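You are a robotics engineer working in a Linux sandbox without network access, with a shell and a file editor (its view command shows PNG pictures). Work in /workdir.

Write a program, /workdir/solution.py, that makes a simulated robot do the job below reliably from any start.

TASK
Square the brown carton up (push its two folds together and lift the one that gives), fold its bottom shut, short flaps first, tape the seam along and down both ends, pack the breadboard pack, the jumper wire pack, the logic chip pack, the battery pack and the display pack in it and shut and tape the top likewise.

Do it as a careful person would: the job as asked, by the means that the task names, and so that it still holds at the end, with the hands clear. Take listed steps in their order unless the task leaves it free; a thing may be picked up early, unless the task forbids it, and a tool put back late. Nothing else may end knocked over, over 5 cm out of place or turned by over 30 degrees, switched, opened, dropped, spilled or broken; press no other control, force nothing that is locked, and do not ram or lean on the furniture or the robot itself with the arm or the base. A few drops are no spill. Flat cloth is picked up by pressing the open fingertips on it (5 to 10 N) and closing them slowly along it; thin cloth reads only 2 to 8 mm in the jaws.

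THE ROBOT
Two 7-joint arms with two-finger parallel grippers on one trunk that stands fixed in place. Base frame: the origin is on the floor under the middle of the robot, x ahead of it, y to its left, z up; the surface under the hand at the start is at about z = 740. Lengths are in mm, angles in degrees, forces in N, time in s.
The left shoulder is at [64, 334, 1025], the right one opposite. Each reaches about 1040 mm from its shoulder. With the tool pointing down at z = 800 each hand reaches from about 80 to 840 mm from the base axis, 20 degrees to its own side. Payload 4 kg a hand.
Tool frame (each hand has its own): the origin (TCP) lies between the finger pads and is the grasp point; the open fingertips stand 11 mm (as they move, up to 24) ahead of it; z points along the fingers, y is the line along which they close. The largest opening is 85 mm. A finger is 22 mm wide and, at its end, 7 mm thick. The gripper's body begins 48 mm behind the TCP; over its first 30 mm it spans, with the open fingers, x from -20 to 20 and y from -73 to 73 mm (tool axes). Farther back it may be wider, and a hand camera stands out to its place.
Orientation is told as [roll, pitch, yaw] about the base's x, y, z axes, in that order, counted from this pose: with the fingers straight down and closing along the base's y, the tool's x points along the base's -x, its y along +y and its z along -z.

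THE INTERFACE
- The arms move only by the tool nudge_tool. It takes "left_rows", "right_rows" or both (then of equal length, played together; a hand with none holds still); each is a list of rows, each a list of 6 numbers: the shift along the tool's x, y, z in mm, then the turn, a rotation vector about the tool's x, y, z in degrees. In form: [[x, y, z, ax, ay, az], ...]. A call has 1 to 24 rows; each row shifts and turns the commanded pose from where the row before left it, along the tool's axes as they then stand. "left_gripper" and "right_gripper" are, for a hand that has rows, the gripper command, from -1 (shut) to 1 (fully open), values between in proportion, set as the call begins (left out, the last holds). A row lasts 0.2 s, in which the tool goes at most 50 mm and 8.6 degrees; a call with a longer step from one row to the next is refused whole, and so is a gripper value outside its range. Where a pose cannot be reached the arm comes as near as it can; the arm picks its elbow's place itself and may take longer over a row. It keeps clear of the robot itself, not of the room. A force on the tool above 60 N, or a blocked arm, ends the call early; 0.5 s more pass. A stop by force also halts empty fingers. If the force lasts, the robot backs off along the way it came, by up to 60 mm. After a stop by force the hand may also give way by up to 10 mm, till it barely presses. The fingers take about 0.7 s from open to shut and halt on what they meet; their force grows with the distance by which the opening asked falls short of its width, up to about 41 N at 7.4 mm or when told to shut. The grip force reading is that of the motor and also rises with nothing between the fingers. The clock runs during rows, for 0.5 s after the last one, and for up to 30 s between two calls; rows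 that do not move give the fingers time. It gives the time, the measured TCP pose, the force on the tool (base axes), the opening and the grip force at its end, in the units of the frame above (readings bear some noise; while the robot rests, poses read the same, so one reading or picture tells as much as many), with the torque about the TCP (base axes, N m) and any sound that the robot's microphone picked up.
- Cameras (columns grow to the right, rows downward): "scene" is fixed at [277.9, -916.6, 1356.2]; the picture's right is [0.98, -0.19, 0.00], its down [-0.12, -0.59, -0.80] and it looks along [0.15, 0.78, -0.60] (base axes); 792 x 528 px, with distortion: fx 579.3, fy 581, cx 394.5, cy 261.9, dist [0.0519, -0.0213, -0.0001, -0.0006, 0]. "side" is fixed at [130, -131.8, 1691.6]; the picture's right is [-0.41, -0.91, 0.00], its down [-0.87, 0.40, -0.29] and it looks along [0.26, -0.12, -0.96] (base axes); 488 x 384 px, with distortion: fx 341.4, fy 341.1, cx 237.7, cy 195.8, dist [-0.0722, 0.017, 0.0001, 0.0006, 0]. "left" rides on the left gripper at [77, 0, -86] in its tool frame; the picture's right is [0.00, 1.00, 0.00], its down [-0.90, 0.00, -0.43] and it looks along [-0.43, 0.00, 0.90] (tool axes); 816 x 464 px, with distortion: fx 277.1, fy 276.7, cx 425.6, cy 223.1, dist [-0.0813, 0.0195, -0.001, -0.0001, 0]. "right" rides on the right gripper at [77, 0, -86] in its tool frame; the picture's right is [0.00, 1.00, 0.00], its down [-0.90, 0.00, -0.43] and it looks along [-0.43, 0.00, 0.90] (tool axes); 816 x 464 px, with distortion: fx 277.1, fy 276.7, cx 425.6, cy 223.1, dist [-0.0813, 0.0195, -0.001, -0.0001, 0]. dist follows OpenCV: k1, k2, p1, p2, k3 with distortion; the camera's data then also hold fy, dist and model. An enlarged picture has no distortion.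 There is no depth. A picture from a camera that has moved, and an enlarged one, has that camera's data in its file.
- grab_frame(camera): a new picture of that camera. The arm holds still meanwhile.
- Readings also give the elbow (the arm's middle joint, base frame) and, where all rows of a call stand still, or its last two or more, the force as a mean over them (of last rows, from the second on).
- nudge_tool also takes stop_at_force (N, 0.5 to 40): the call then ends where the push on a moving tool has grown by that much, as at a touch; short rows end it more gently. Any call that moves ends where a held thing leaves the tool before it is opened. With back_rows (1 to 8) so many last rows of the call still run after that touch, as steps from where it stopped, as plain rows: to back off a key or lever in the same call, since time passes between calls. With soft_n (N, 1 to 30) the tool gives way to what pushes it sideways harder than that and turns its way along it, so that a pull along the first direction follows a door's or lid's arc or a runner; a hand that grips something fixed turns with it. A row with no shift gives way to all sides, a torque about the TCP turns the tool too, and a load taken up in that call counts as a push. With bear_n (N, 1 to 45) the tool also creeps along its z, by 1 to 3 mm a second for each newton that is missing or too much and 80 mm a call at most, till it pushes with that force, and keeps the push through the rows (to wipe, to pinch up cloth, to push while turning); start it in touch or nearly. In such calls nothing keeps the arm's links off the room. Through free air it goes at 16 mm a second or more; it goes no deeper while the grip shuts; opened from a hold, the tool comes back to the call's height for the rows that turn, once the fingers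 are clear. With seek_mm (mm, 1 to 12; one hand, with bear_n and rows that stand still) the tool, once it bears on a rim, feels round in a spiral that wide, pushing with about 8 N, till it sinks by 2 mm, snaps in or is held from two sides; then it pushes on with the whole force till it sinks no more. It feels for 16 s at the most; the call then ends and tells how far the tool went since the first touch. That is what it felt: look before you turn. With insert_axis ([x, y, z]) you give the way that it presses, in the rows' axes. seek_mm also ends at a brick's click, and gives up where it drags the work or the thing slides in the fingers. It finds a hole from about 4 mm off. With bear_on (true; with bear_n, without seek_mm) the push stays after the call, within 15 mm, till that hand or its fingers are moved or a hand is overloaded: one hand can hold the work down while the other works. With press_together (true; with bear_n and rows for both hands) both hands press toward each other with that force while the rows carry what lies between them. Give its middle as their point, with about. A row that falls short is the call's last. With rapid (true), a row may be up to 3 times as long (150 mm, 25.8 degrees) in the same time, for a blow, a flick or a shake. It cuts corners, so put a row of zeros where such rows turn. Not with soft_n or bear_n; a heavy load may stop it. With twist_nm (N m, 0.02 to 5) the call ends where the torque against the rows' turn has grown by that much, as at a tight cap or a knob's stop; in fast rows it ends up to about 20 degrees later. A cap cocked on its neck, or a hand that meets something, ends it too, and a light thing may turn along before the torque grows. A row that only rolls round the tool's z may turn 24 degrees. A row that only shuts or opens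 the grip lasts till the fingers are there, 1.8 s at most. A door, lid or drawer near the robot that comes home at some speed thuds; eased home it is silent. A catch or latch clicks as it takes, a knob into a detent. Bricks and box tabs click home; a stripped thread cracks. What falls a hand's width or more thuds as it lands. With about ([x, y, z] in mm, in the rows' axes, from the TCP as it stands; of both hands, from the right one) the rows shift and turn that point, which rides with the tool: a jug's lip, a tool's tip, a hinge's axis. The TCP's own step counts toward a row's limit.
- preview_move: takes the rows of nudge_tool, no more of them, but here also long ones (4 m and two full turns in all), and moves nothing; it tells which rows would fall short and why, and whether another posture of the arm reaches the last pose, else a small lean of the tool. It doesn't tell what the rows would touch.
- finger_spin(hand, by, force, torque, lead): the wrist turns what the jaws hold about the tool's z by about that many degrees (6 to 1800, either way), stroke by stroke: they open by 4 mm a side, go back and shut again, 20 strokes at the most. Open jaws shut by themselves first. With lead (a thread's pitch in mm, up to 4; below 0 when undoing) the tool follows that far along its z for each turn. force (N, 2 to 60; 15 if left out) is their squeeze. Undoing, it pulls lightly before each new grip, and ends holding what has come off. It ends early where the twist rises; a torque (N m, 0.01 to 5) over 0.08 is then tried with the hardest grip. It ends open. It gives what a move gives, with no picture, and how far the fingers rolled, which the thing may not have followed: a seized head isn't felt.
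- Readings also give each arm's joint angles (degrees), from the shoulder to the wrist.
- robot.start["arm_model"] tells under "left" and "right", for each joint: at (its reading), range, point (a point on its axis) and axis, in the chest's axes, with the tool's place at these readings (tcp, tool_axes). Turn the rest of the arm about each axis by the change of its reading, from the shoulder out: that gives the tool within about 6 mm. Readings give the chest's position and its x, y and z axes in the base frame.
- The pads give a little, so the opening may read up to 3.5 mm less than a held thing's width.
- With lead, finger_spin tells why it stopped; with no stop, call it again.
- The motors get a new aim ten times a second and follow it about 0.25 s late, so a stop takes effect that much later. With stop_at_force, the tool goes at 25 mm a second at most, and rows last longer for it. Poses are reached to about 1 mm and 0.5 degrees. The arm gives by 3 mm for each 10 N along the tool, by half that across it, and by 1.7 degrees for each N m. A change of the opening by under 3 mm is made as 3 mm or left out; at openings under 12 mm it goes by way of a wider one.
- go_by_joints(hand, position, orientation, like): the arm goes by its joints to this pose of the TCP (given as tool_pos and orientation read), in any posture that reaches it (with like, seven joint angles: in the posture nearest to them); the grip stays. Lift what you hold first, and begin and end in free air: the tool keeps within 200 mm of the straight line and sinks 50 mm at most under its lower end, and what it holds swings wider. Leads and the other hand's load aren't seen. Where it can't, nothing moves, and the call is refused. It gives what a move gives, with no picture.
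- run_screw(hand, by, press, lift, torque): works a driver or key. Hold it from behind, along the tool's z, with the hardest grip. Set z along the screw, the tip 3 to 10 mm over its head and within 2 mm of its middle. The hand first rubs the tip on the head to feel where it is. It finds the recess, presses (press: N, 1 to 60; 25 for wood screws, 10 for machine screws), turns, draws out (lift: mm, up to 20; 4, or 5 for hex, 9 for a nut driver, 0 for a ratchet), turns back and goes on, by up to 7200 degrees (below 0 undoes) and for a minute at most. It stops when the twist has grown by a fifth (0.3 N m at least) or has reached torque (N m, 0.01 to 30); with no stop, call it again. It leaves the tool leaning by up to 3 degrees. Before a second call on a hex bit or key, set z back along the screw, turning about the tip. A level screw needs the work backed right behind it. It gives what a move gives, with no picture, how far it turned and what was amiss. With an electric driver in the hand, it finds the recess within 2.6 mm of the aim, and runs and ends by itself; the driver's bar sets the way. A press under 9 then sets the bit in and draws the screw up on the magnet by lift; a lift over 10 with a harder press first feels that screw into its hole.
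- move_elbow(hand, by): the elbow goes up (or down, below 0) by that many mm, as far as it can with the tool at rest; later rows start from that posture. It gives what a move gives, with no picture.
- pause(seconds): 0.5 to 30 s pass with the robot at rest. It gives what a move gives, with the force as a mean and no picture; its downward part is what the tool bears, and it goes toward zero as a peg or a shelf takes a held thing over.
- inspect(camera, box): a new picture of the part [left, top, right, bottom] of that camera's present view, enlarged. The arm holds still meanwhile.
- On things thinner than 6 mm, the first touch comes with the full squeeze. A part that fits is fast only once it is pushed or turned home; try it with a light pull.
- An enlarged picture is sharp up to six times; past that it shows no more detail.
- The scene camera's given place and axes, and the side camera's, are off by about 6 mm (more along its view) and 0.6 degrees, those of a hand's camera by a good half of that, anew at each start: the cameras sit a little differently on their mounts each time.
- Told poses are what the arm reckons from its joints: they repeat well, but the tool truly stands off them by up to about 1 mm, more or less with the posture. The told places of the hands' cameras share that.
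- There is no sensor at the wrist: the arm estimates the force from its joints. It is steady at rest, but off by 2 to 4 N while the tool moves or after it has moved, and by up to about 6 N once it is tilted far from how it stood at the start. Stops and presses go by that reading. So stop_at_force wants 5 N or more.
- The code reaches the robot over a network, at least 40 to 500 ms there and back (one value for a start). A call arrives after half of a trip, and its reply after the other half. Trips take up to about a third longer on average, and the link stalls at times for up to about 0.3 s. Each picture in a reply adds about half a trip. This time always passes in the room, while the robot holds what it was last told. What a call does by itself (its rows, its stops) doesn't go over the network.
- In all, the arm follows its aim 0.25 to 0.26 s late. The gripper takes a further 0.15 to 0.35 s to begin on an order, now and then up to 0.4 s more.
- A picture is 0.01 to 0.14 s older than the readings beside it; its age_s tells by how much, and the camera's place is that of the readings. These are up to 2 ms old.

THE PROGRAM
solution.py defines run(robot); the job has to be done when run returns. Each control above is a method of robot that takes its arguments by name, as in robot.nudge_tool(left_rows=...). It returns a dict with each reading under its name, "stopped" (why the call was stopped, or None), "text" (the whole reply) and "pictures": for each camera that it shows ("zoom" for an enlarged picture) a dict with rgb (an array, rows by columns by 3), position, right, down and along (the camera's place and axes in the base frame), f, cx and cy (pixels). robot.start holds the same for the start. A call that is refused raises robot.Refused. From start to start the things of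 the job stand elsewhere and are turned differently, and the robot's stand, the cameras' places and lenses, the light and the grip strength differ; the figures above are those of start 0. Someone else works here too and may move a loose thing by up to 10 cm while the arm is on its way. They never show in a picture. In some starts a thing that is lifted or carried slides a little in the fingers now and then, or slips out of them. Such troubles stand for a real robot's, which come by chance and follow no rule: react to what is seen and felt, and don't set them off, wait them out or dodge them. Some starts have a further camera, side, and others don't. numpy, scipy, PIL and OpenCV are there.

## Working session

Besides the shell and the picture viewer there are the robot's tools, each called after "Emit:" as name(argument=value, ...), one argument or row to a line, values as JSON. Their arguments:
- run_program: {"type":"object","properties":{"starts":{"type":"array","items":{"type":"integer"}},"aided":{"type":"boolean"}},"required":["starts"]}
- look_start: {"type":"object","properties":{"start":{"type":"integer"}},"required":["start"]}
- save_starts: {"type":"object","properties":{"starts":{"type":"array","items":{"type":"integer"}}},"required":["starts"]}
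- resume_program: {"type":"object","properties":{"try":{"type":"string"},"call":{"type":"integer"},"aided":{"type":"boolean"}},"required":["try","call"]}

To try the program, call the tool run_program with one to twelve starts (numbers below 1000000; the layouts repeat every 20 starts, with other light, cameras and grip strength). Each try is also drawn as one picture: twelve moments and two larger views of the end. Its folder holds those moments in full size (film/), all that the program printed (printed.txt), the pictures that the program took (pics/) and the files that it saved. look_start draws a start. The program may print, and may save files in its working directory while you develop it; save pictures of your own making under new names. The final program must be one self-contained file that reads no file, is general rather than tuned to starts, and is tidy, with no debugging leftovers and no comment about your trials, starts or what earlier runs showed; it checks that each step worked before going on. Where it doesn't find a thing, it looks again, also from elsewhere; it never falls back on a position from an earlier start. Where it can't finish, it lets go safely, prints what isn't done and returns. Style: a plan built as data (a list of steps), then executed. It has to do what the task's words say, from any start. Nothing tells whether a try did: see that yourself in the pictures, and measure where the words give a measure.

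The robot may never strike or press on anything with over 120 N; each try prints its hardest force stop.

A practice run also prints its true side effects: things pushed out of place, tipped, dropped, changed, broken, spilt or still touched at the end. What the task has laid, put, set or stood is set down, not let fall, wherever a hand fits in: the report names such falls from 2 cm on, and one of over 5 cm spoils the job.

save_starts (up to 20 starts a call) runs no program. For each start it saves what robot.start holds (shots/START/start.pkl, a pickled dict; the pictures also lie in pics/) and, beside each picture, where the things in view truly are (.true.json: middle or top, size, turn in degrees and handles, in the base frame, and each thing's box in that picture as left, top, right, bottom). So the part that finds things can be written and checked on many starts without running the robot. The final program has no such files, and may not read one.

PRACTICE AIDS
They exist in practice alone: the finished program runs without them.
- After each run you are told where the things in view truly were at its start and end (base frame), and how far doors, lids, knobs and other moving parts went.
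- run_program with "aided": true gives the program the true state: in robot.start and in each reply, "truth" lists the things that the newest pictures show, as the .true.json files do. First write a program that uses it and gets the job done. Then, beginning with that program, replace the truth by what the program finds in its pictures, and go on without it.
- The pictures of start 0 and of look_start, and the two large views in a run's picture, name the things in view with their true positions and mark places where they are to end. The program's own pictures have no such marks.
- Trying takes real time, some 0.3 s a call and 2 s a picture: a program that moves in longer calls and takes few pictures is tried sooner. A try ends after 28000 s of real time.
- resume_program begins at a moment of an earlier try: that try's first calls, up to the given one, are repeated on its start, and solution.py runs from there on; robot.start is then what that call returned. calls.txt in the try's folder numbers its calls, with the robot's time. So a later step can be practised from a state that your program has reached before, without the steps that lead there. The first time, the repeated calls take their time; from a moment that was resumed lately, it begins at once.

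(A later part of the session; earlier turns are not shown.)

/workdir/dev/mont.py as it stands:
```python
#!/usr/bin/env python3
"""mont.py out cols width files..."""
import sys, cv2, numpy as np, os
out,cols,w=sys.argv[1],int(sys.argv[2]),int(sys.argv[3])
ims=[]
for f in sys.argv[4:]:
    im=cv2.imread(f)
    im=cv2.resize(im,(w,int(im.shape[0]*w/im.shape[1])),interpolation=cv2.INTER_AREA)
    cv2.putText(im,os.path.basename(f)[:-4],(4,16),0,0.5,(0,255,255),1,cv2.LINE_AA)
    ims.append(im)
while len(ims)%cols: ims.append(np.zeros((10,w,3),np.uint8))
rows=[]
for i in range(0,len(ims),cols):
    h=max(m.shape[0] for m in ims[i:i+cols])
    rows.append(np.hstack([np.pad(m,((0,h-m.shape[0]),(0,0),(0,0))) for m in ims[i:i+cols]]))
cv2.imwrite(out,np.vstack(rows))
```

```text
truly, at the end (base frame, mm): brown carton middle [331.0, -174.0, 787.0], turned 40.0 degrees; breadboard pack middle [409.0, -209.0, 756.0], turned -50.0 degrees; brown carton inside top [380.0, -233.0, 748.0], turned 40.0 degrees; jumper wire pack middle [342.0, -265.0, 761.0], turned 130.0 degrees; logic chip pack middle [344.0, -262.0, 787.0], turned -50.0 degrees; battery pack middle [410.0, -209.0, 778.0], turned 130.0 degrees; display pack middle [410.0, -210.0, 802.0], turned 130.0 degrees; brown carton right top flap middle [435.0, -188.0, 829.0], turned to 90.0 degrees (shut 90.0, open 0.0); brown carton right wall middle [464.0, -163.0, 787.0], turned to 88.3 degrees (shut 90.0, open 0.0); red tape gun middle [457.0, -453.0, 769.0], turned 2.0 degrees; carton leaflet middle [713.0, -79.0, 873.0], turned -107.0 degrees; brown carton front top flap middle [356.0, -203.0, 833.0], turned to 90.3 degrees (shut 90.0, open 0.0); brown carton back top flap middle [409.0, -260.0, 833.0], turned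 to 90.2 degrees (shut 90.0, open 0.0); brown carton back wall middle [433.0, -289.0, 787.0], turned to 91.7 degrees (shut 90.0, open 0.0); brown carton left top flap middle [329.0, -275.0, 829.0], turned to 90.0 degrees (shut 90.0, open 0.0); brown carton left wall middle [300.0, -300.0, 787.0], turned to 88.3 degrees (shut 90.0, open 0.0)
truly, parts that move: brown carton left wall turns from 90 (shut) to 0 (open) degrees: 2 at the start, 2 to 135 on the way, 88.3 at the end; brown carton left bottom flap turns from 90 (shut) to 0 (open) degrees: 0 at the start, 0 to 123 on the way, 89.7 at the end; brown carton left top flap turns from 90 (shut) to 0 (open) degrees: 0 at the start, 0 to 100.7 on the way, 90 at the end; brown carton front bottom flap turns from 90 (shut) to 0 (open) degrees: 0 at the start, 0 to 90.3 on the way, 90 at the end; brown carton front top flap turns from 90 (shut) to 0 (open) degrees: 0 at the start, -2 to 90.3 on the way, 90.3 at the end; brown carton back wall turns from 90 (shut) to 0 (open) degrees: 178 at the start, 45 to 178 on the way, 91.7 at the end; brown carton back bottom flap turns from 90 (shut) to 0 (open) degrees: 0 at the start, 0 to 90.3 on the way, 90 at the end; brown carton back top flap turns from 90 (shut) to 0 (open) degrees: 0 at the start, -1.4 to 90.3 on the way, 90.2 at the end
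The carton is packed, and taped at the bottom and at the top.

start 109: the program ran to its end; ended at 934 s after 428 calls; force stops 0; side effects: none; picture: runs/056_start109/film.png
truly, at the start (base frame, mm): brown carton middle [479.0, -252.0, 742.0], turned -87.0 degrees; breadboard pack middle [459.0, -23.0, 753.0], turned -7.0 degrees; brown carton inside top [439.0, -255.0, 818.0], turned -87.0 degrees; jumper wire pack middle [542.0, -44.0, 758.0], turned -7.0 degrees; logic chip pack middle [471.0, 91.0, 756.0], turned -7.0 degrees; battery pack middle [551.0, 59.0, 757.0], turned -7.0 degrees; display pack middle [562.0, 149.0, 755.0], turned -7.0 degrees; black goods tray middle [508.0, 51.0, 746.0], turned -7.0 degrees; brown carton back bottom flap middle [404.0, -407.0, 751.0], turned to 0.0 degrees (shut 90.0, open 0.0); brown carton back wall middle [488.0, -402.0, 751.0], turned to 178.0 degrees (shut 90.0, open 0.0); brown carton front bottom flap middle [395.0, -257.0, 742.0], turned to 0.0 degrees (shut 90.0, open 0.0); brown carton left bottom flap middle [397.0, -227.0, 748.0], turned to 0.0 degrees (shut 90.0, open 0.0); brown carton left wall middle [477.0, -222.0, 748.0], turned to 2.0 degrees (shut 90.0, open 0.0); brown carton right bottom flap middle [410.0, -437.0, 744.0], turned to -0.0 degrees (shut 90.0, open 0.0); brown carton right wall middle [489.0, -432.0, 744.0], turned to 2.0 degrees (shut 90.0, open 0.0); brown carton back top flap middle [571.0, -397.0, 751.0], turned to 0.0 degrees (shut 90.0, open 0.0)
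truly, at the end (base frame, mm): brown carton middle [369.0, -172.0, 787.0], turned 35.0 degrees; breadboard pack middle [445.0, -211.0, 756.0], turned 125.0 degrees; brown carton inside top [413.0, -234.0, 748.0], turned 35.0 degrees; jumper wire pack middle [375.0, -260.0, 761.0], turned -55.0 degrees; logic chip pack middle [374.0, -260.0, 787.0], turned 125.0 degrees; battery pack middle [443.0, -212.0, 778.0], turned -55.0 degrees; display pack middle [444.0, -211.0, 802.0], turned -55.0 degrees; brown carton right top flap middle [473.0, -194.0, 829.0], turned to 90.0 degrees (shut 90.0, open 0.0); brown carton right wall middle [504.0, -171.0, 787.0], turned to 87.6 degrees (shut 90.0, open 0.0); red tape gun middle [467.0, -596.0, 769.0], turned -24.0 degrees; brown carton front top flap middle [391.0, -203.0, 833.0], turned to 90.3 degrees (shut 90.0, open 0.0); brown carton back top flap middle [441.0, -262.0, 833.0], turned to 90.2 degrees (shut 90.0, open 0.0); black goods tray middle [508.0, 51.0, 746.0], turned -7.0 degrees; carton leaflet middle [778.0, -142.0, 873.0], turned -83.0 degrees; brown carton back wall middle [463.0, -294.0, 787.0], turned to 92.4 degrees (shut 90.0, open 0.0); brown carton front bottom flap middle [391.0, -203.0, 742.0], turned to 90.0 degrees (shut 90.0, open 0.0)
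truly, parts that move: brown carton back bottom flap turns from 90 (shut) to 0 (open) degrees: 0 at the start, 0 to 90.3 on the way, 90 at the end; brown carton back wall turns from 90 (shut) to 0 (open) degrees: 178 at the start, 45 to 178 on the way, 92.4 at the end; brown carton front bottom flap turns from 90 (shut) to 0 (open) degrees: 0 at the start, 0 to 90.3 on the way, 90 at the end; brown carton left bottom flap turns from 90 (shut) to 0 (open) degrees: 0 at the start, 0 to 124.6 on the way, 89.7 at the end; brown carton left wall turns from 90 (shut) to 0 (open) degrees: 2 at the start, 2 to 135 on the way, 87.6 at the end; brown carton right bottom flap turns from 90 (shut) to 0 (open) degrees: -0 at the start, -0 to 123.1 on the way, 89.7 at the end; brown carton right wall turns from 90 (shut) to 0 (open) degrees: 2 at the start, 2 to 135 on the way, 87.6 at the end; brown carton back top flap turns from 90 (shut) to 0 (open) degrees: 0 at the start, -1.3 to 90.3 on the way, 90.2 at the end
The carton is packed, and taped at the bottom and at the top.
```

```bash
cd /workdir; head -c 5000 runs/056_start104/log.txt; echo ......; head -c 5000 runs/056_start107/log.txt; grep -l leant runs/056*/log.txt; grep TROUBLE runs/056*/log.txt | grep -v "start10[47]" | cut -c1-250
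```

```text
== 0 find the things (after call 0, t0)
  survey #4 [232.0, -786.0, 0.76, 0.85, 0.84, 1.0, 1.0]
== 1 square the carton up (after call 4, t22)
  carton #7 0 of 0.74/0.97 at (411.7,-346.2) yaw 5.5 moved (-0.9,1.6) skew -86.3 flaps [ 0. -0. -0. -0.]
  gun #12 (400.2,-630.3) 3
  gun #14 (400.0,-630.8) 3
gun #19 t46 |l d(-1.0,0.1,0.8) F(-1,-1,-1) w85 |r d(-0.5,0.7,-0.1) F(1,2,-6) w22 M-0.20 R(62.2,-337.2,-148.0) | 
  grip #21 (0.7,-1.0,-14.1) lean 36.7
  TXT#23 stopped in row 7 (right hand): touch
laid #23 t52 |l d(0.0,0.0,0.0) F(-0,-0,-1) w85 |r d(0.0,0.0,0.0) F(2,3,-4) w22 M-0.31 R(25.0,-425.4,-138.0) |  (0.7,0.0)
  gun #26 (401.7,-709.6) -0
  carton #29 0 of 0.74/0.97 at (411.9,-346.7) yaw 5.6 moved (0.3,-0.5) skew -86.6 flaps [ 0. -0. -0. -0.]
down #35 t73 |l d(0.5,-0.8,3.6) F(-2,2,8) w44 |r d(-0.1,-0.3,0.5) F(1,0,0) w44 | 
straight #36 t75 |l d(1.1,4.0,3.6) F(-3,9,8) w44 |r d(0.5,-3.4,0.7) F(2,-6,-0) w44 | 
a30 #37 t80 |l d(1.9,6.0,3.3) F(-1,13,9) w45 |r d(0.8,-3.7,2.4) F(4,-5,0) w44 | 
a45 #38 t82 |l d(1.2,2.8,2.7) F(-1,6,5) w44 |r d(1.1,-2.3,1.0) F(2,-2,-0) w44 | 
a100 #39 t85 |l d(1.2,1.3,2.6) F(-2,5,3) w44 |r d(-0.6,-2.6,2.8) F(1,-5,8) w44 | 
  TXT#42 stopped in row 6 (right hand): touch
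a135 #42 t93 |l d(0.0,0.0,0.0) F(-1,-1,-1) w44 |r d(0.0,0.0,0.0) F(1,-1,0) w44 | 
released #44 t105 |l d(0.0,0.0,0.0) F(-0,-1,-0) w44 |r d(0.8,0.8,0.1) F(1,-0,-1) w44 | 
  carton #47 0 of 0.81/0.96 0.22/0.73 0.77/0.97 0.27/0.77 at (413.3,-338.3) yaw 5.3 moved (1.3,8.5) skew 2.0 flaps [  0. -14.  -0.  -0.]
== 2 stand it bottom up (after call 48, t112)
  J#49 left [  6  28 -53 114  15  -5  34]
  J#51 left [ 23  55 -31 120  14 -39  48]
clamped #53 t128 |l d(0.8,6.2,-0.2) F(-5,15,3) w40 |r d(1.6,-8.8,-0.6) F(1,-13,-2) w40 | 
turned #55 t134 |l d(5.1,6.9,0.2) F(3,16,5) w41 |r d(-0.5,-7.1,-1.5) F(-4,-14,2) w41 | 
  TXT#57 stopped in row 3 (right hand): the held thing left the tool; the commanded pose is now the measured one
set #58 t138 |l d(-0.1,-0.1,-0.2) F(-2,-0,1) w39 |r d(-0.0,0.1,0.5) F(-1,1,3) w40 | 
  carton #64 0 of 0.26/0.69 0.29/0.59 at (397.4,-278.0) yaw -6.8 moved (12.4,-0.1) skew 0.0 flaps [ -6. -14.   0.  -0.]
  carton #67 0 of 0.26/0.69 0.29/0.57 at (397.3,-278.1) yaw -6.8 moved (12.3,-0.2) skew 0.1 flaps [ -6. -14.   0.  -0.]
  carton #70 0 of 0.30/0.80 0.18/0.57 at (397.6,-286.5) yaw -9.0 moved (12.6,-8.6) skew 2.1 flaps [-5. -2. -0. -0.]
  carton #73 0 of 0.20/0.67 0.28/0.53 at (396.7,-286.6) yaw -9.2 moved (11.7,-8.7) skew 2.0 flaps [ -0. -14.  -0.  -0.]
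TROUBLE the carton was not found ['stand_carton:1214', 'look_at_carton:1031']
trouble #73 t165 |l d(0.3,-0.2,-0.1) F(-2,-1,-1) w85 |r d(-0.8,0.3,0.1) F(1,0,0) w40 |  [56.2, 38.5, -2.1, 42.8, -3.9, 74.3, 12.8] [-25.2, 30.7, 6.2, 48.5, -10.0, 108.4, -41.6]
  carton #78 0 of 0.25/0.68 0.30/0.57 at (399.0,-277.4) yaw -6.9 moved (14.0,0.5) skew 1.1 flaps [ -6. -14.   0.  -0.]
  carton #81 0 of 0.28/0.69 0.31/0.57 at (397.8,-277.6) yaw -6.8 moved (12.8,0.3) skew 0.3 flaps [ -6. -14.   0.  -0.]
  carton #84 0 of 0.29/0.79 0.32/0.56 at (398.0,-285.4) yaw -8.8 moved (13.0,-7.5) skew 2.0 flaps [-5. -2. -0. -0.]
  carton #87 0 of 0.20/0.66 0.27/0.53 at (396.4,-286.2) yaw -9.1 moved (11.4,-8.3) skew 1.9 flaps [ -0. -14.  -0.  -0.]
TROUBLE the carton was not found ['stand_carton:1214', 'look_at_carton:1031']
trouble #87 t182 |l d(-0.8,-0.3,0.4) F(-1,0,-0) w85 |r d(-0.4,-0.3,-0.1) F(1,2,0) w46 |  [56.7, 38.4, -1.1, 42.9, -4.7, 74.4, 13.1] [-24.8, 30.9, 7.3, 48.3, -10.7, 108.6, -41.7]
  carton #92 0 of 0.28/0.69 0.32/0.57 at (397.3,-277.7) yaw -6.9 moved (12.3,0.2) skew 0.6 flaps [ -6. -14.  -0.  -0.]
  carton #95 0 of 0.27/0.69 0.29/0.57 at (397.2,-280.1) yaw -6.8 moved (12.2,-2.2) skew -1.4 flaps [ -6. -14.   0.  -0.]
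  carton #98 0 of 0.30/0.79 0.11/0.58 at (396.2,-286.0) yaw -9.1 moved (11.2,-8.1) skew 2.1 flaps [-3. -3. -0. -0.]
  carton #101 0 of 0.22/0.68 0.28/0.53 at (396.2,-286.8) yaw -8.7 moved (11.2,-8.9) skew -3.0 flaps [ -0. -14.  -0.  -0.]
TROUBLE the carton was not found ['stand_carton:1214', 'look_at_carton:1031']
trouble #101 t200 |l d(0.7,-0.5,0.4) F(-0,-1,-0) w85 |r d(0.1,0.0,-0.2) F(0,2,1) w52 |  [56.1, 38.4, -2.2, 42.9, -4.0, 74.1, 12.3] [-25.2, 31.1, 5.8, 47.9, -9.6, 108.8, -42.1]
  carton #106 0 of 0.25/0.69 0.31/0.56 at (398.0,-277.6) yaw -6.9 moved (13.0,0.2) skew 0.5 flaps [ -6. -14.   0.  -0.]
  carton #109 0 of 0.35/0.75 0.32/0.57 at (391.8,-293.4) yaw -8.8 moved (6.8,-15.5) skew -9.8 flaps [ -4. -14.  -4.  -0.]
  carton #112 0 of 0.35/0.74 0.14/0.59 at (399.1,-277.8) yaw -9.5 moved (14.1,0.1) skew -4.2 flaps [-5. -2. -0. -0.]
  carton #115 0 of 0.28/0.73 0.28/0.53 at (395.0,-282.3) yaw -9.2 moved (10.0,-4.4) skew -9.4 flaps [ -0. -14. -12.   6.]
TROUBLE the carton was not found ['stand_carton:1214', 'look_at_carton:1031']
trouble #115 t218 |l d(-0.2,0.7,-0.6) F(-2,-1,-0) w85 |r d(0.0,0.2,0.2) F(1,0,1) w58 |  [56.6, 38.2, -1.1, 43.4, -4.6, 74.0, 13.2] [-24.9, 30.9, 6.8, 48.2, -10.4, 108.6, -41.5]
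  carton #120 0 of 0.41/0.77 0.31/0.57 at (388.......
== 0 find the things (after call 0, t0)
  survey #4 [228.0, -790.0, 0.84, 1.0, 1.0, 0.94, 1.0]
== 1 square the carton up (after call 4, t21)
  carton #7 0 of 0.76/0.95 at (395.4,-347.8) yaw 5.7 moved (2.8,3.5) skew -86.2 flaps [ 0. -0. -0. -0.]
  gun #12 (437.8,-591.6) 2
  gun #14 (436.7,-591.6) 2
  J#16 right [-90  51 -43 128 -32  -6  98]
gun #19 t45 |l d(0.7,-0.3,-0.1) F(-0,1,-2) w85 |r d(-0.7,1.0,0.3) F(2,1,-5) w22 M-0.29 R(62.8,-306.8,-201.6) | 
  grip #21 (-0.2,-1.0,-1.9) lean 32.9
  TXT#23 stopped in row 7 (right hand): touch
laid #23 t52 |l d(0.0,0.0,0.0) F(0,0,-1) w85 |r d(0.0,0.0,0.0) F(-0,2,1) w22 M-0.22 R(25.2,-433.4,-179.4) |  (1.0,0.0)
  gun #26 (429.6,-714.1) -0
  carton #29 0 of 0.76/0.96 at (394.8,-347.3) yaw 5.7 moved (-0.6,0.5) skew -86.2 flaps [ 0. -0. -0.  0.]
pressed #33 t66 |l d(-0.6,0.3,-0.0) F(-0,1,-2) w85 |r d(0.3,-0.5,9.1) F(-4,1,24) w86 | 
slid #34 t68 |l d(-0.6,0.5,-0.0) F(-0,1,-2) w85 |r d(1.7,5.1,8.3) F(-2,10,22) w87 | 
  carton #38 0 of 0.75/0.96 at (393.3,-355.4) yaw 5.8 moved (-1.5,2.0) skew -86.1 flaps [-0. -0. -0. -0.]
down #44 t84 |l d(-0.6,0.0,-0.4) F(-2,0,-2) w44 |r d(0.2,-1.1,1.7) F(2,2,2) w44 | 
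straight #45 t87 |l d(0.5,3.1,0.6) F(-3,7,0) w44 |r d(0.8,-3.9,2.2) F(1,-6,2) w44 | 
a30 #46 t92 |l d(1.1,5.1,-1.4) F(-1,7,-2) w43 |r d(0.9,-4.4,3.1) F(1,-6,1) w44 | 
a45 #47 t93 |l d(0.6,2.8,-1.4) F(-1,2,-4) w44 |r d(1.1,-1.9,2.1) F(0,-4,2) w44 | 
a100 #48 t97 |l d(0.7,1.7,-0.4) F(1,5,-5) w44 |r d(0.8,-1.5,4.7) F(-2,-5,10) w45 | 
a135 #51 t106 |l d(-0.5,-0.4,-0.1) F(-1,-0,0) w44 |r d(1.1,-0.3,1.0) F(-3,-1,1) w44 | 
released #53 t117 |l d(-0.4,-0.3,-0.2) F(-1,0,-1) w44 |r d(0.6,0.2,1.9) F(-1,-0,-1) w44 | 
  carton #56 2 of 0.41/0.96 0.81/0.97 0.82/0.97 0.81/0.97 at (391.1,-331.6) yaw 6.0 moved (-2.2,23.9) skew -61.9 flaps [ 0.  0. -0. -0.]
TROUBLE the carton has not stayed square ['square_carton:1207']
trouble #57 t124 |l d(-0.5,-0.4,0.4) F(-0,3,-3) w85 |r d(0.7,0.2,1.3) F(-0,1,1) w44 |  [24.2, 25.6, -48.7, 100.5, 35.9, 24.7, -20.7] [-29.4, 27.0, 5.7, 70.0, -8.2, 91.2, -35.3]
  carton #62 0 of 0.67/0.98 at (391.1,-332.8) yaw 5.9 moved (-0.0,-1.1) skew -62.6 flaps [ 0.  0. -0. -0.]
  TXT#67 stopped in row 5 (left hand): touch
TROUBLE the fingers did not get down beside the folds ['square_carton:1179']
trouble #67 t142 |l d(0.0,0.0,0.0) F(-1,0,0) w44 |r d(0.0,0.0,0.0) F(-0,0,-1) w44 |  [58.0, 51.2, 2.5, 79.7, -2.0, 49.0, -151.4] [-23.4, 30.2, 8.3, 113.0, -7.3, 37.1, -47.5]
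  carton #74 0 of 0.68/0.98 at (391.9,-332.4) yaw 6.0 moved (0.8,0.3) skew -62.6 flaps [ 0.  0. -0. -0.]
  TXT#79 stopped in row 5 (left hand): touch
TROUBLE the fingers did not get down beside the folds ['square_carton:1179']
trouble #79 t166 |l d(0.0,0.0,0.0) F(-3,-1,0) w45 |r d(0.0,0.0,0.0) F(-1,1,0) w44 |  [60.6, 51.0, 8.0, 80.5, -8.2, 48.6, -146.3] [-21.6, 30.6, 10.3, 112.5, -8.1, 37.8, -47.1]
  carton #86 0 of 0.71/0.98 at (391.6,-332.3) yaw 6.0 moved (-0.3,0.1) skew -62.7 flaps [ 0.  0. -0. -0.]
  TXT#91 stopped in row 5 (left hand): touch
TROUBLE the fingers did not get down beside the folds ['square_carton:1179']
trouble #91 t189 |l d(0.0,0.0,0.0) F(-4,2,1) w44 |r d(0.0,0.0,0.0) F(0,2,0) w44 |  [64.0, 51.5, 14.0, 80.1, -14.2, 50.0, -142.1] [-20.7, 30.3, 11.8, 112.9, -10.0, 37.9, -45.2]
  carton #98 0 of 0.65/0.98 at (392.2,-332.4) yaw 6.0 moved (0.6,-0.1) skew -62.6 flaps [ 0.  0.  0. -0.]
  TXT#103 stopped in row 5 (left hand): touch
TROUBLE the fingers did not get down beside the folds ['square_carton:1179']
trouble #103 t213 |l d(0.0,0.0,0.0) F(-2,0,-0) w44 |r d(0.0,0.0,0.0) F(-0,0,2) w44 |  [67.3, 52.2, 20.5, 80.2, -20.6, 51.1, -137.0] [-19.5, 30.7, 13.2, 113.0, -10.9, 37.5, -44.2]
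  gun #108 None
  gun #110 (429.4,-714.0) -0
  gun #112 (430.1,-713.8) -0
  gun #114 (428.6,-714.0) -1
gun #119 t235 |l d(1.2,0.3,-0.6) F(-2,1,-2) w50 |r d(-0.6,0.3,0.1) F(0,1,-4) w22 M-0.08 R(31.2,-450.1,-177.9) | 
  grip #121 (-0.3,-1.1,-6.3) lean 34.2
  TXT#123 stopped in row 7 (right hand): touch
laid #123 t240 |l d(0.0,0.0,0.0) F(-2,2,-3) w50 |r d(0.0,0.0,0.0) F(0,1,0) w22 M-0.12 R(-5.3,-323.9,-201.8) |  (1.0,0.0)
  gun #126 (438.5,-590.5) 1
runs/056_start105/log.txt
runs/056_start100/log.txt:TROUBLE the fingers did not get down beside the breadboard pack ['pack:1391', 'take_pack:1439']
```

View /workdir/runs/056_start104/film.png

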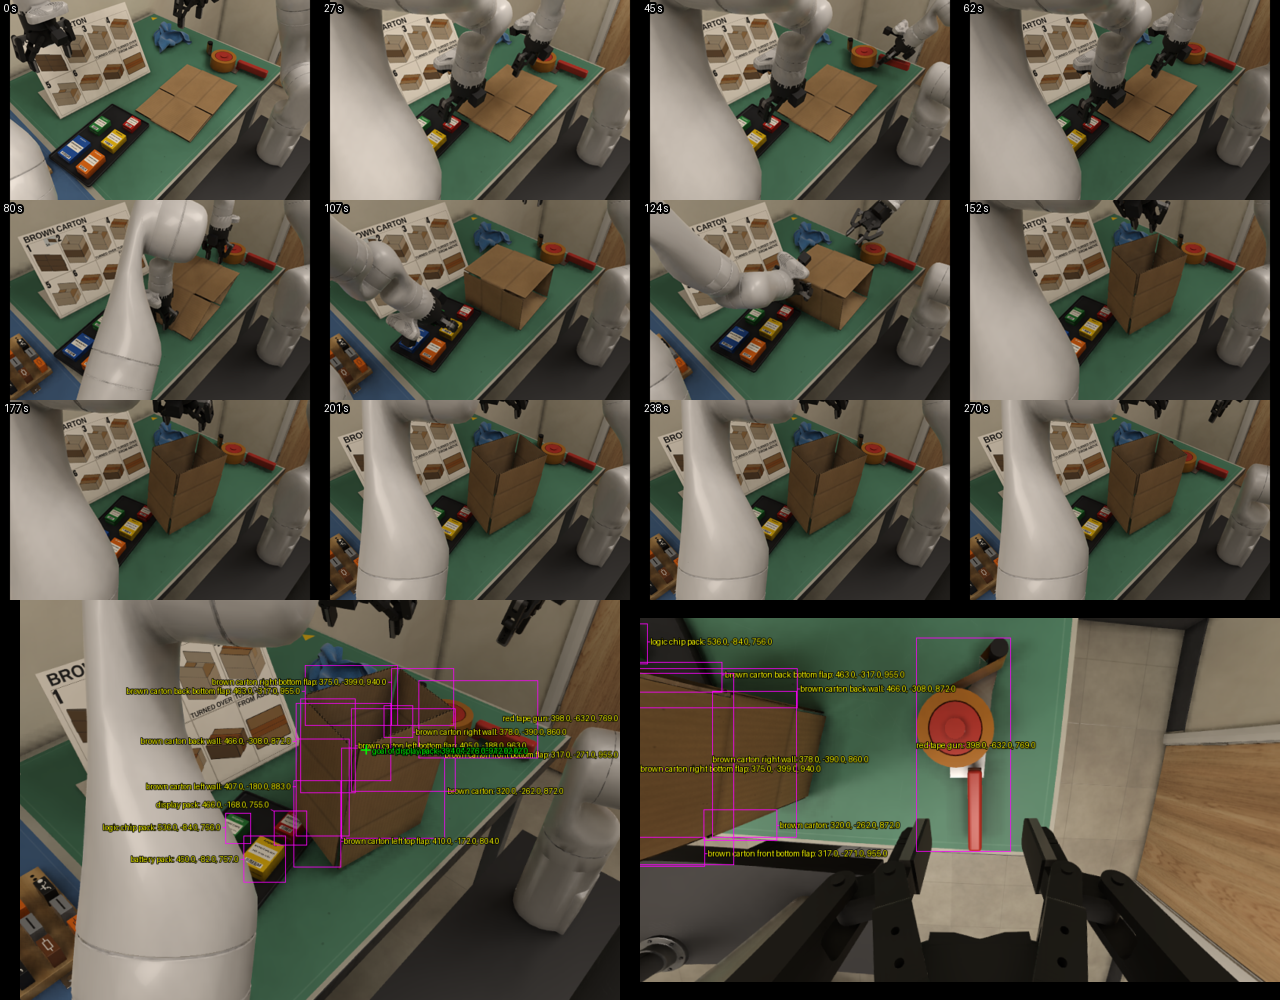

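```bash
cd /workdir && ls runs/056_start104/film/ && sed -n 28,60p runs/056_start104/calls.txt | cut -c1-150; ./py dev/mont.py view/a.png 2 780 $(ls runs/056_start104/film/* | sed -n '4,7p')
```

```text
00_0s.png
01_27s.png
02_45s.png
03_62s.png
04_80s.png
05_107s.png
06_124s.png
07_152s.png
08_177s.png
09_201s.png
10_238s.png
11_270s.png
28 60.3 s nudge_tool
29 60.6 s grab_frame
30 61.6 s grab_frame
31 65.6 s go_by_joints
32 69.0 s nudge_tool
33 70.6 s nudge_tool
34 70.9 s grab_frame
35 72.9 s nudge_tool
36 75.1 s nudge_tool
37 80.0 s nudge_tool
38 81.6 s nudge_tool
39 84.6 s nudge_tool
40 87.8 s nudge_tool
41 91.0 s nudge_tool
42 93.1 s nudge_tool
43 100.9 s pause
44 104.7 s nudge_tool
45 106.7 s nudge_tool
46 112.0 s nudge_tool
47 112.4 s grab_frame
48 114.8 s grab_frame
49 118.4 s go_by_joints
50 124.1 s nudge_tool
51 125.7 s nudge_tool
52 126.0 s grab_frame
53 128.4 s nudge_tool
54 129.6 s nudge_tool
55 134.0 s nudge_tool
56 135.9 s nudge_tool
57 137.2 s nudge_tool
58 138.4 s nudge_tool
59 139.9 s nudge_tool
60 144.2 s nudge_tool
```

View /workdir/view/a.png

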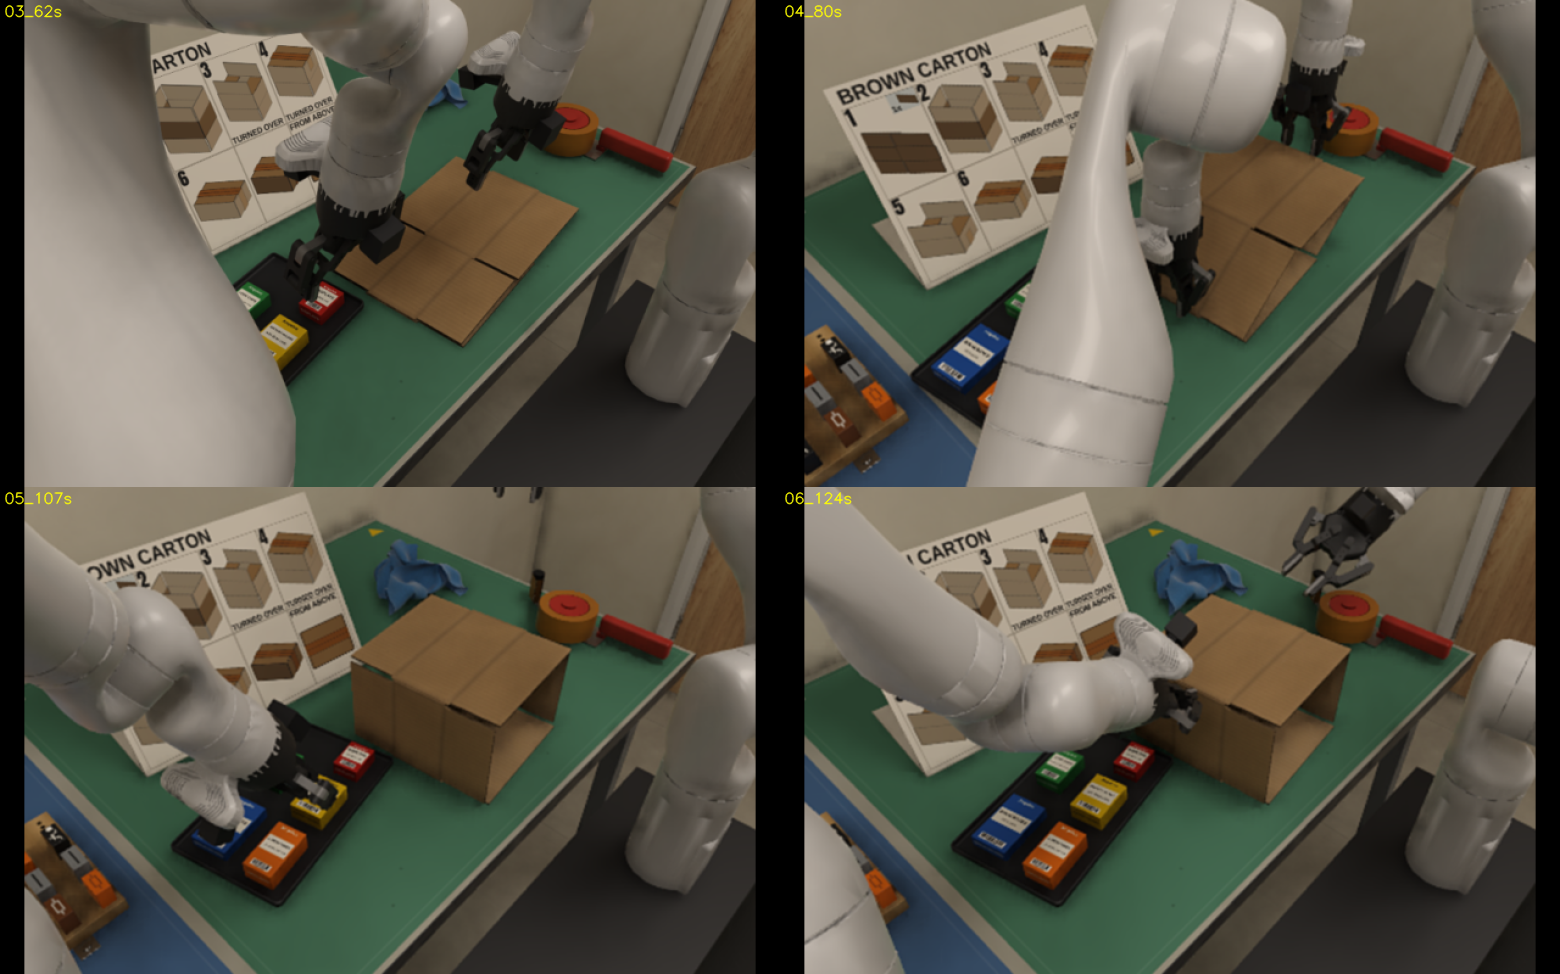

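```bash
cd /workdir && sed -n 1,290p src/d_job.py
```

```text
# ---------------------------------------------------------------- the job

ACROSS = -12.0          # the carton's yaw with a short flap by each hand
WATCH = -70.0           # the way that the left camera faces while it looks at the carton
ELSEWHERE = np.array([(0, 0), (-60, 60), (50, -50)])     # shifts of a camera that has not found a thing
FREE = TABLE + 260      # above this the hands are clear of everything
TRIES = 5               # for each step
ELBOW_OUT = [20, 48, -48, 118, 0, -35, 50]      # a posture from which the left arm can turn the carton over
SQUARING = np.array([   # the walls' angle, the push, the hands' leans, the right tips' depth and their press
    (2, 22, 0, 0, 6, 0), (4, 25, 0, 0, 6, 0), (7, 22, 0, 0, 6, 0), (12, 16, 0, 0, 6, 0), (20, 10, 0, 0, 6, 0),
    (30, 6, 0, 0, 6, 0), (45, 2, 8, 4, 9, 0), (60, 2, 15, 10, 12, 0), (75, 2, 22, 15, 15, 0), (90, 2, 28, 24, 17, 0),
    (100, 1, 30, 42, 18, 5), (110, 1, 30, 45, 19, 7), (120, 1, 30, 45, 20, 8)], float)


def taping_yaw(place):
    """The carton's yaw at which the right arm reaches its far end and the gun's handle passes the shoulder."""
    return -56 - 0.15 * (place[0] - 420) + 0.17 * (place[1] + 240)


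def camera_over(place, height, facing=0., lean=15.):
    """The pose that has a hand's camera this high over a place of the table; at a lean of 25 it looks straight down."""
    axes = attitude(facing, lean, facing + 180)
    return T(np.r_[place[:2], TABLE + height] - axes @ CAMERA_AT, axes)


def stretch(hand, pose):
    """How far the wrist is from the shoulder."""
    return norm(at(pose, [0, 0, -WRIST]) - SHOULDER[hand])


def within_reach(hand, pose):
    """A pose in free air, shifted level so that the arm is neither stretched nor has its wrist over the shoulder."""
    way = at(pose, [0, 0, -WRIST]) - SHOULDER[hand]
    far = norm(way[:2])
    return T(way * [1, 1, 0] * (np.clip(far, 370, np.sqrt(700 ** 2 - way[2] ** 2)) / far - 1)) @ pose


def straightened(flat, share=1.):
    """The frame of the flat carton, turned about its middle toward a yaw at which both arms can square it."""
    yaw = heading(flat[:3, 0])
    return flat @ T([0, -75, 0], Rz(share * (np.clip(yaw, -8, 22) - yaw))) @ T([0, 75, 0])


def handle_lean(gun):
    """The lean with which the right hand can take a gun that lies like this, without the elbow folding up."""
    return next((lean for lean in range(GUN_LEAN, 0, -4) if stretch('right', gun @ gun_grip(lean + 5)) > 258), 0)


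def over_gun(gun):
    return raised(gun @ gun_grip(15), 170)


def between(a, b, share):
    """A pose on the way from a to b, which differ by a shift and a turn about the upright."""
    turn = heading((b[:3, :3] @ a[:3, :3].T)[:, 0])
    return T(a[:3, 3] + share * (b[:3, 3] - a[:3, 3]), Rz(share * turn) @ a[:3, :3])


class Job:
    def __init__(self, robot):
        self.arms = Arms(robot)
        self.eyes = Eyes(self.arms)
        self.front = self.side = None       # the table's front and right edges
        self.place = None                   # where the carton is worked on
        self.carton = self.tray = self.gun = None
        self.rivals = []                    # other models of the carton, until it has been measured again
        self.doubted = np.zeros(3)          # where it stood when it last seemed to have been moved
        self.gun_home = self.gun_rest = None    # where the gun belongs, and where it lies between uses
        self.grip = None                    # the right hand's pose in the frame of the gun that it holds
        self.packs = {}                     # where each was last seen
        self.taken_from = None              # the left hand's pose when it took the pack that is being packed
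        self.packed = []

    # ------------------------------------------------------------ looking

    def survey(self):
        """Find the table's edges, the tray, the flat carton and the gun, and choose the work place."""
        arms, eyes = self.arms, self.eyes
        for shift in ELSEWHERE:
            arms.fly('right', camera_over(shift + [520, -560], 420))
            arms.fly('left', camera_over(shift + [480, -130], 420))
            self.front, self.side, self.tray, self.carton, self.gun = found = eyes.survey()
            if all(thing is not None for thing in found):
                break
        else:
            raise Trouble('the table, the tray, the carton and the gun were not all found')
        self.place = np.array([np.clip(self.front + 140, 385, 480), min(-235, box(self.tray, TRAY)[..., 1].min() - 135)])

    def look_at_carton(self):
        """Measure the carton, by its model or by a rival if that fits better, and return its top."""
        arms, eyes = self.arms, self.eyes
        if eyes.just_looked():
            return self.carton.top()
        for shift in np.r_[ELSEWHERE[:1], ELSEWHERE]:
            carton = self.carton
            middle, height = carton.frame[:2, 3] + shift, carton.highest() - TABLE + 250
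            if carton.skew < -80:
                hand = 'right'
                arms.go(left=camera_over(middle + [0, 300], 300), lw=OPEN)
                arms.go(right=camera_over(middle, 280), rw=OPEN)
            else:
                hand, ahead, lying = 'left', Rz(WATCH)[:2, 0], carton.frame[2, 0] > 0.9
                if not arms.holding['right']:
                    arms.go(right=camera_over(middle + 300 * ahead, height - 20, WATCH, -10))
                arms.go(left=camera_over(middle - (160 if lying else 25) * ahead, height, WATCH, 40 if lying else 25),
                        lw=OPEN)
            found = eyes.carton(hand, [carton, *self.rivals])
            if found is not None:
                self.carton, self.rivals = found, []
                if norm(found.frame[:2, 3] - carton.frame[:2, 3]) < 45:
                    return found.top()
        raise Trouble('the carton was not found')

    def expect(self, carton, *others):
        """Measure the carton, which should have become like this model but may have stayed as it was."""
        self.carton, self.rivals = carton, [self.carton, *others]
        self.look_at_carton()
        return self.carton

    def check_unmoved(self):
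        """Raise an alarm if the carton seems moved, unless it was found unmoved here after such an alarm."""
        place = self.carton.frame[:3, 3]
        if norm(place - self.doubted) > 4 and self.eyes.carton_has_moved(self.carton):
            self.doubted = place
            raise Trouble('the carton seems to have been moved')

    def look_at_gun(self):
        """Find the gun from where the right hand is, else from elsewhere."""
        gun = self.eyes.gun(self.gun)
        for shift in ELSEWHERE:
            if gun is None:
                self.arms.go(right=camera_over(self.gun[:2, 3] + shift, 340))
                gun = self.eyes.gun(self.gun)
        if gun is None:
            raise Trouble('the tape gun was not found')
        self.gun = gun

    def look_at_pack(self, name):
        """Find a pack from where the left hand is, else from over the tray."""
        pack = self.eyes.pack(name, self.packs[name][:3, 3], 110, self.tray) if name in self.packs else None
        for shift in ELSEWHERE:
            if pack is None:
                self.arms.go(left=camera_over(self.tray[:2, 3] + shift, 370, lean=20), lw=OPEN)
                pack = self.eyes.pack(name, self.tray[:3, 3], 280, self.tray)
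        if pack is None:
            raise Trouble('the %s was not found' % name)
        self.packs[name] = pack

    # ------------------------------------------------------------ getting clear

    def below_free_air(self, hand):
        """How far a hand has to rise to be clear of everything, with the gun if it holds that."""
        pose = self.arms.aimed[hand]
        if hand == 'right' and self.arms.holding[hand]:
            return FREE - 70 - box(pose @ inv(self.grip), GUN_SIZE)[..., 2].min()
        return FREE - pose[2, 3]

    def retreat(self):
        """Draw both hands back and up into free air. A held pack goes back to where it lay; the gun is kept."""
        arms = self.arms
        arms.bearing.clear()
        for hand in HANDS:
            arms.take_stock(hand)
        with suppress(Trouble):
            arms.move(**{h[0] + 'w': max(arms.opening(h) + 6, 30) for h in HANDS if not arms.holding[h]}, wait=3)
        low = [h for h in HANDS if self.below_free_air(h) > 0]
        for rise in (False, True):
            goals = {h: raised(arms.aimed[h], self.below_free_air(h)) if rise else arms.aimed[h] @ T([0, 0, -25]) for h in low}
            with suppress(Trouble):
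                if goals:
                    arms.move(**goals, step=25)
        with suppress(Trouble):
            if arms.holding['left']:
                self.set_pack_down(self.taken_from, self.high_over(self.taken_from))

    def let_go(self):
        """Put the gun back where it belongs, and leave the hands clear."""
        with suppress(Trouble):
            self.put_gun_back()
        self.retreat()

    # ------------------------------------------------------------ squaring

    def make_room(self):
        """Lay the gun further right if it is in the way, and slide the flat carton clear of the tray."""
        left_side = [(v, 136 if abs(v) <= 30 else 106, 0) for v in range(-120, 121, 10)]
        right_side = [(v, -297 if abs(v) <= 70 else -258, 0) for v in range(-120, 121, 10)]

        def swept(flat, side):
            return np.array([at(straightened(flat, share), side) for share in (0, 0.5, 1)])

        for attempt in range(4):
            self.look_at_carton()
            flat = goal = self.carton.ground()
            tight = distance_to(self.tray, TRAY, swept(flat, left_side)) < 3
            while tight and distance_to(self.tray, TRAY, swept(goal, left_side)) < 12:
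                goal = T([0, -2, 0]) @ goal
            in_the_way = (distance_to(self.gun, GUN_SIZE, swept(goal, right_side)) < 3 or handle_lean(self.gun) < GUN_LEAN
                          or distance_to(self.gun, GUN_SIZE, np.r_[self.place, TABLE]) < 220)
            if in_the_way and self.gun_rest is None:
                self.move_gun(T([min(self.gun[0, 3], self.front + 200), min(self.gun[1, 3], self.side + 75), self.gun[2, 3]]))
            elif tight:
                self.slide_flat(flat, goal)
            else:
                return
        raise Trouble('the flat carton did not slide clear of the tray')

    def slide_flat(self, flat, goal):
        arms = self.arms
        press = tips_at([0, -75, 4 * CARD - 5], attitude(0), OPEN)
        arms.move(right=raised(flat @ press, 35), rw=OPEN)
        self.check_unmoved()
        arms.move(right=flat @ press, step=8)
        dev.note('pressed')  #dev
        arms.move(right=T([0, -4, 0]) @ goal @ press, step=6)
        dev.note('slid')  #dev
        arms.move(right=raised(goal @ press, 60), step=25)
        self.carton = lying_carton(goal, FLAT)

    def square_carton(self):
        """Push the folds together, lift the right one, and bend the walls well past square so that they stay."""
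        arms = self.arms
        if self.carton.skew < -80:
            self.make_room()
        self.look_at_carton()
        found, start = self.carton.ground(), max(2., 89 + self.carton.skew)
        flat = straightened(found) if start < 30 else found
        slide = np.clip(flat[1, 3] + 260, 75, 140) if start < 30 else 0

        def shift(angle):
            return slide * max((cos(angle) - cos(start)) / 0.8, -1)

        def model(skew):
            return lying_carton(flat @ T([0, shift(89 + skew), 0]), skew)

        def stage(angle, push):
            numbers = [np.interp(angle, SQUARING[:, 0], column) for column in SQUARING.T[1:]]
            return [numbers[0] if push is None else push] + numbers[1:]

        def stop(angle, push=None, frame=flat):
            push, lean = stage(angle, push)[:2]
            corner = [0, 106 - push + shift(angle) + 3 * sin(angle), 1.5 + 2 * FINGER * sin(lean)]
            return frame @ T(corner, Rx(-lean)) @ tips_at([0, FINGER, 0], attitude(90), 44)

        def lift(angle, push=None, frame=flat):
            push, _, lean, low, press = stage(angle, push)
            fold = [0, -105 + shift(angle) - (151 - press) * cos(angle) + push - 1.5 * sin(angle),
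                    8 + (150 - press) * sin(angle - 2 * cos(min(angle, 90))) - 3 * sin(angle)]
            return frame @ T(fold, Rx(-lean)) @ tips_at([0, -FINGER, -low], attitude(-90), 44)

        def both(stages, **options):
            if stages:
                arms.move(left=[stop(*each) for each in stages], right=[lift(*each) for each in stages], **options)

        left, right = stop(start, -7, found), lift(start, -8, found)
        arms.go(left=raised(left, 150), right=raised(right, 150), lw=44, rw=44)
        arms.move(left=raised(left, 25), right=raised(right, 25), step=35)
        self.check_unmoved()
        if arms.move(left=left, right=right, step=6, stop_at_force=12):
            raise Trouble('the fingers did not get down beside the folds')
        dev.note('down')  #dev
        if start < 30:
            both([(start, 5, straightened(found, share)) for share in (0, 0.25, 0.5, 0.75, 1)], step=6)
        dev.note('straight')  #dev
        self.carton, *self.rivals = (model(skew) for skew in (-60, FLAT, -30, 0))
        both([(start,)] + [(angle,) for angle in SQUARING[:, 0] if start < angle <= 30], step=5)
        dev.note('a30')  #dev
        if start < 45:
            both([(45,)], step=8)
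            dev.note('a45')  #dev
            if (arms.give('left') - arms.give('right')) @ flat[:3, 1] > 22:
                both([(30, 3), (12, 3), (start, 3), (start, -7)], step=8)
                self.carton, *self.rivals = model(FLAT), model(-60)
                raise Trouble('the flat carton has not opened')
        both([(angle,) for angle in SQUARING[:, 0] if max(start, 45) < angle <= 100], step=12, turn=6)
        dev.note('a100')  #dev
        arms.keep_pressing('right')
        out = arms.aimed['left'] @ T([15, 0, -15])
        arms.move(left=[out, T(flat[:3, :3] @ [0, 60, 50]) @ out, T(flat[:3, :3] @ [0, 190, 130]) @ out], step=25)
        arms.move(right=[lift(110), lift(120), lift(130)], step=8)
        arms.move(right=raised(lift(138), -14), step=4, stop_at_force=8)
        dev.note('a135')  #dev
        arms.pause(7)
        arms.move(right=[raised(lift(angle, 0), 2) for angle in (125, 115, 105, 95)]
                  + [lift(90, -15), raised(lift(90, -30), 60)], step=15)
        dev.note('released')  #dev
        if self.expect(*(lying_carton(flat @ T([0, shift(90), 0]), skew) for skew in (0, -30, -60))).skew < -8:
            raise Trouble('the carton has not stayed square')

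    # ------------------------------------------------------------ turning the carton
```

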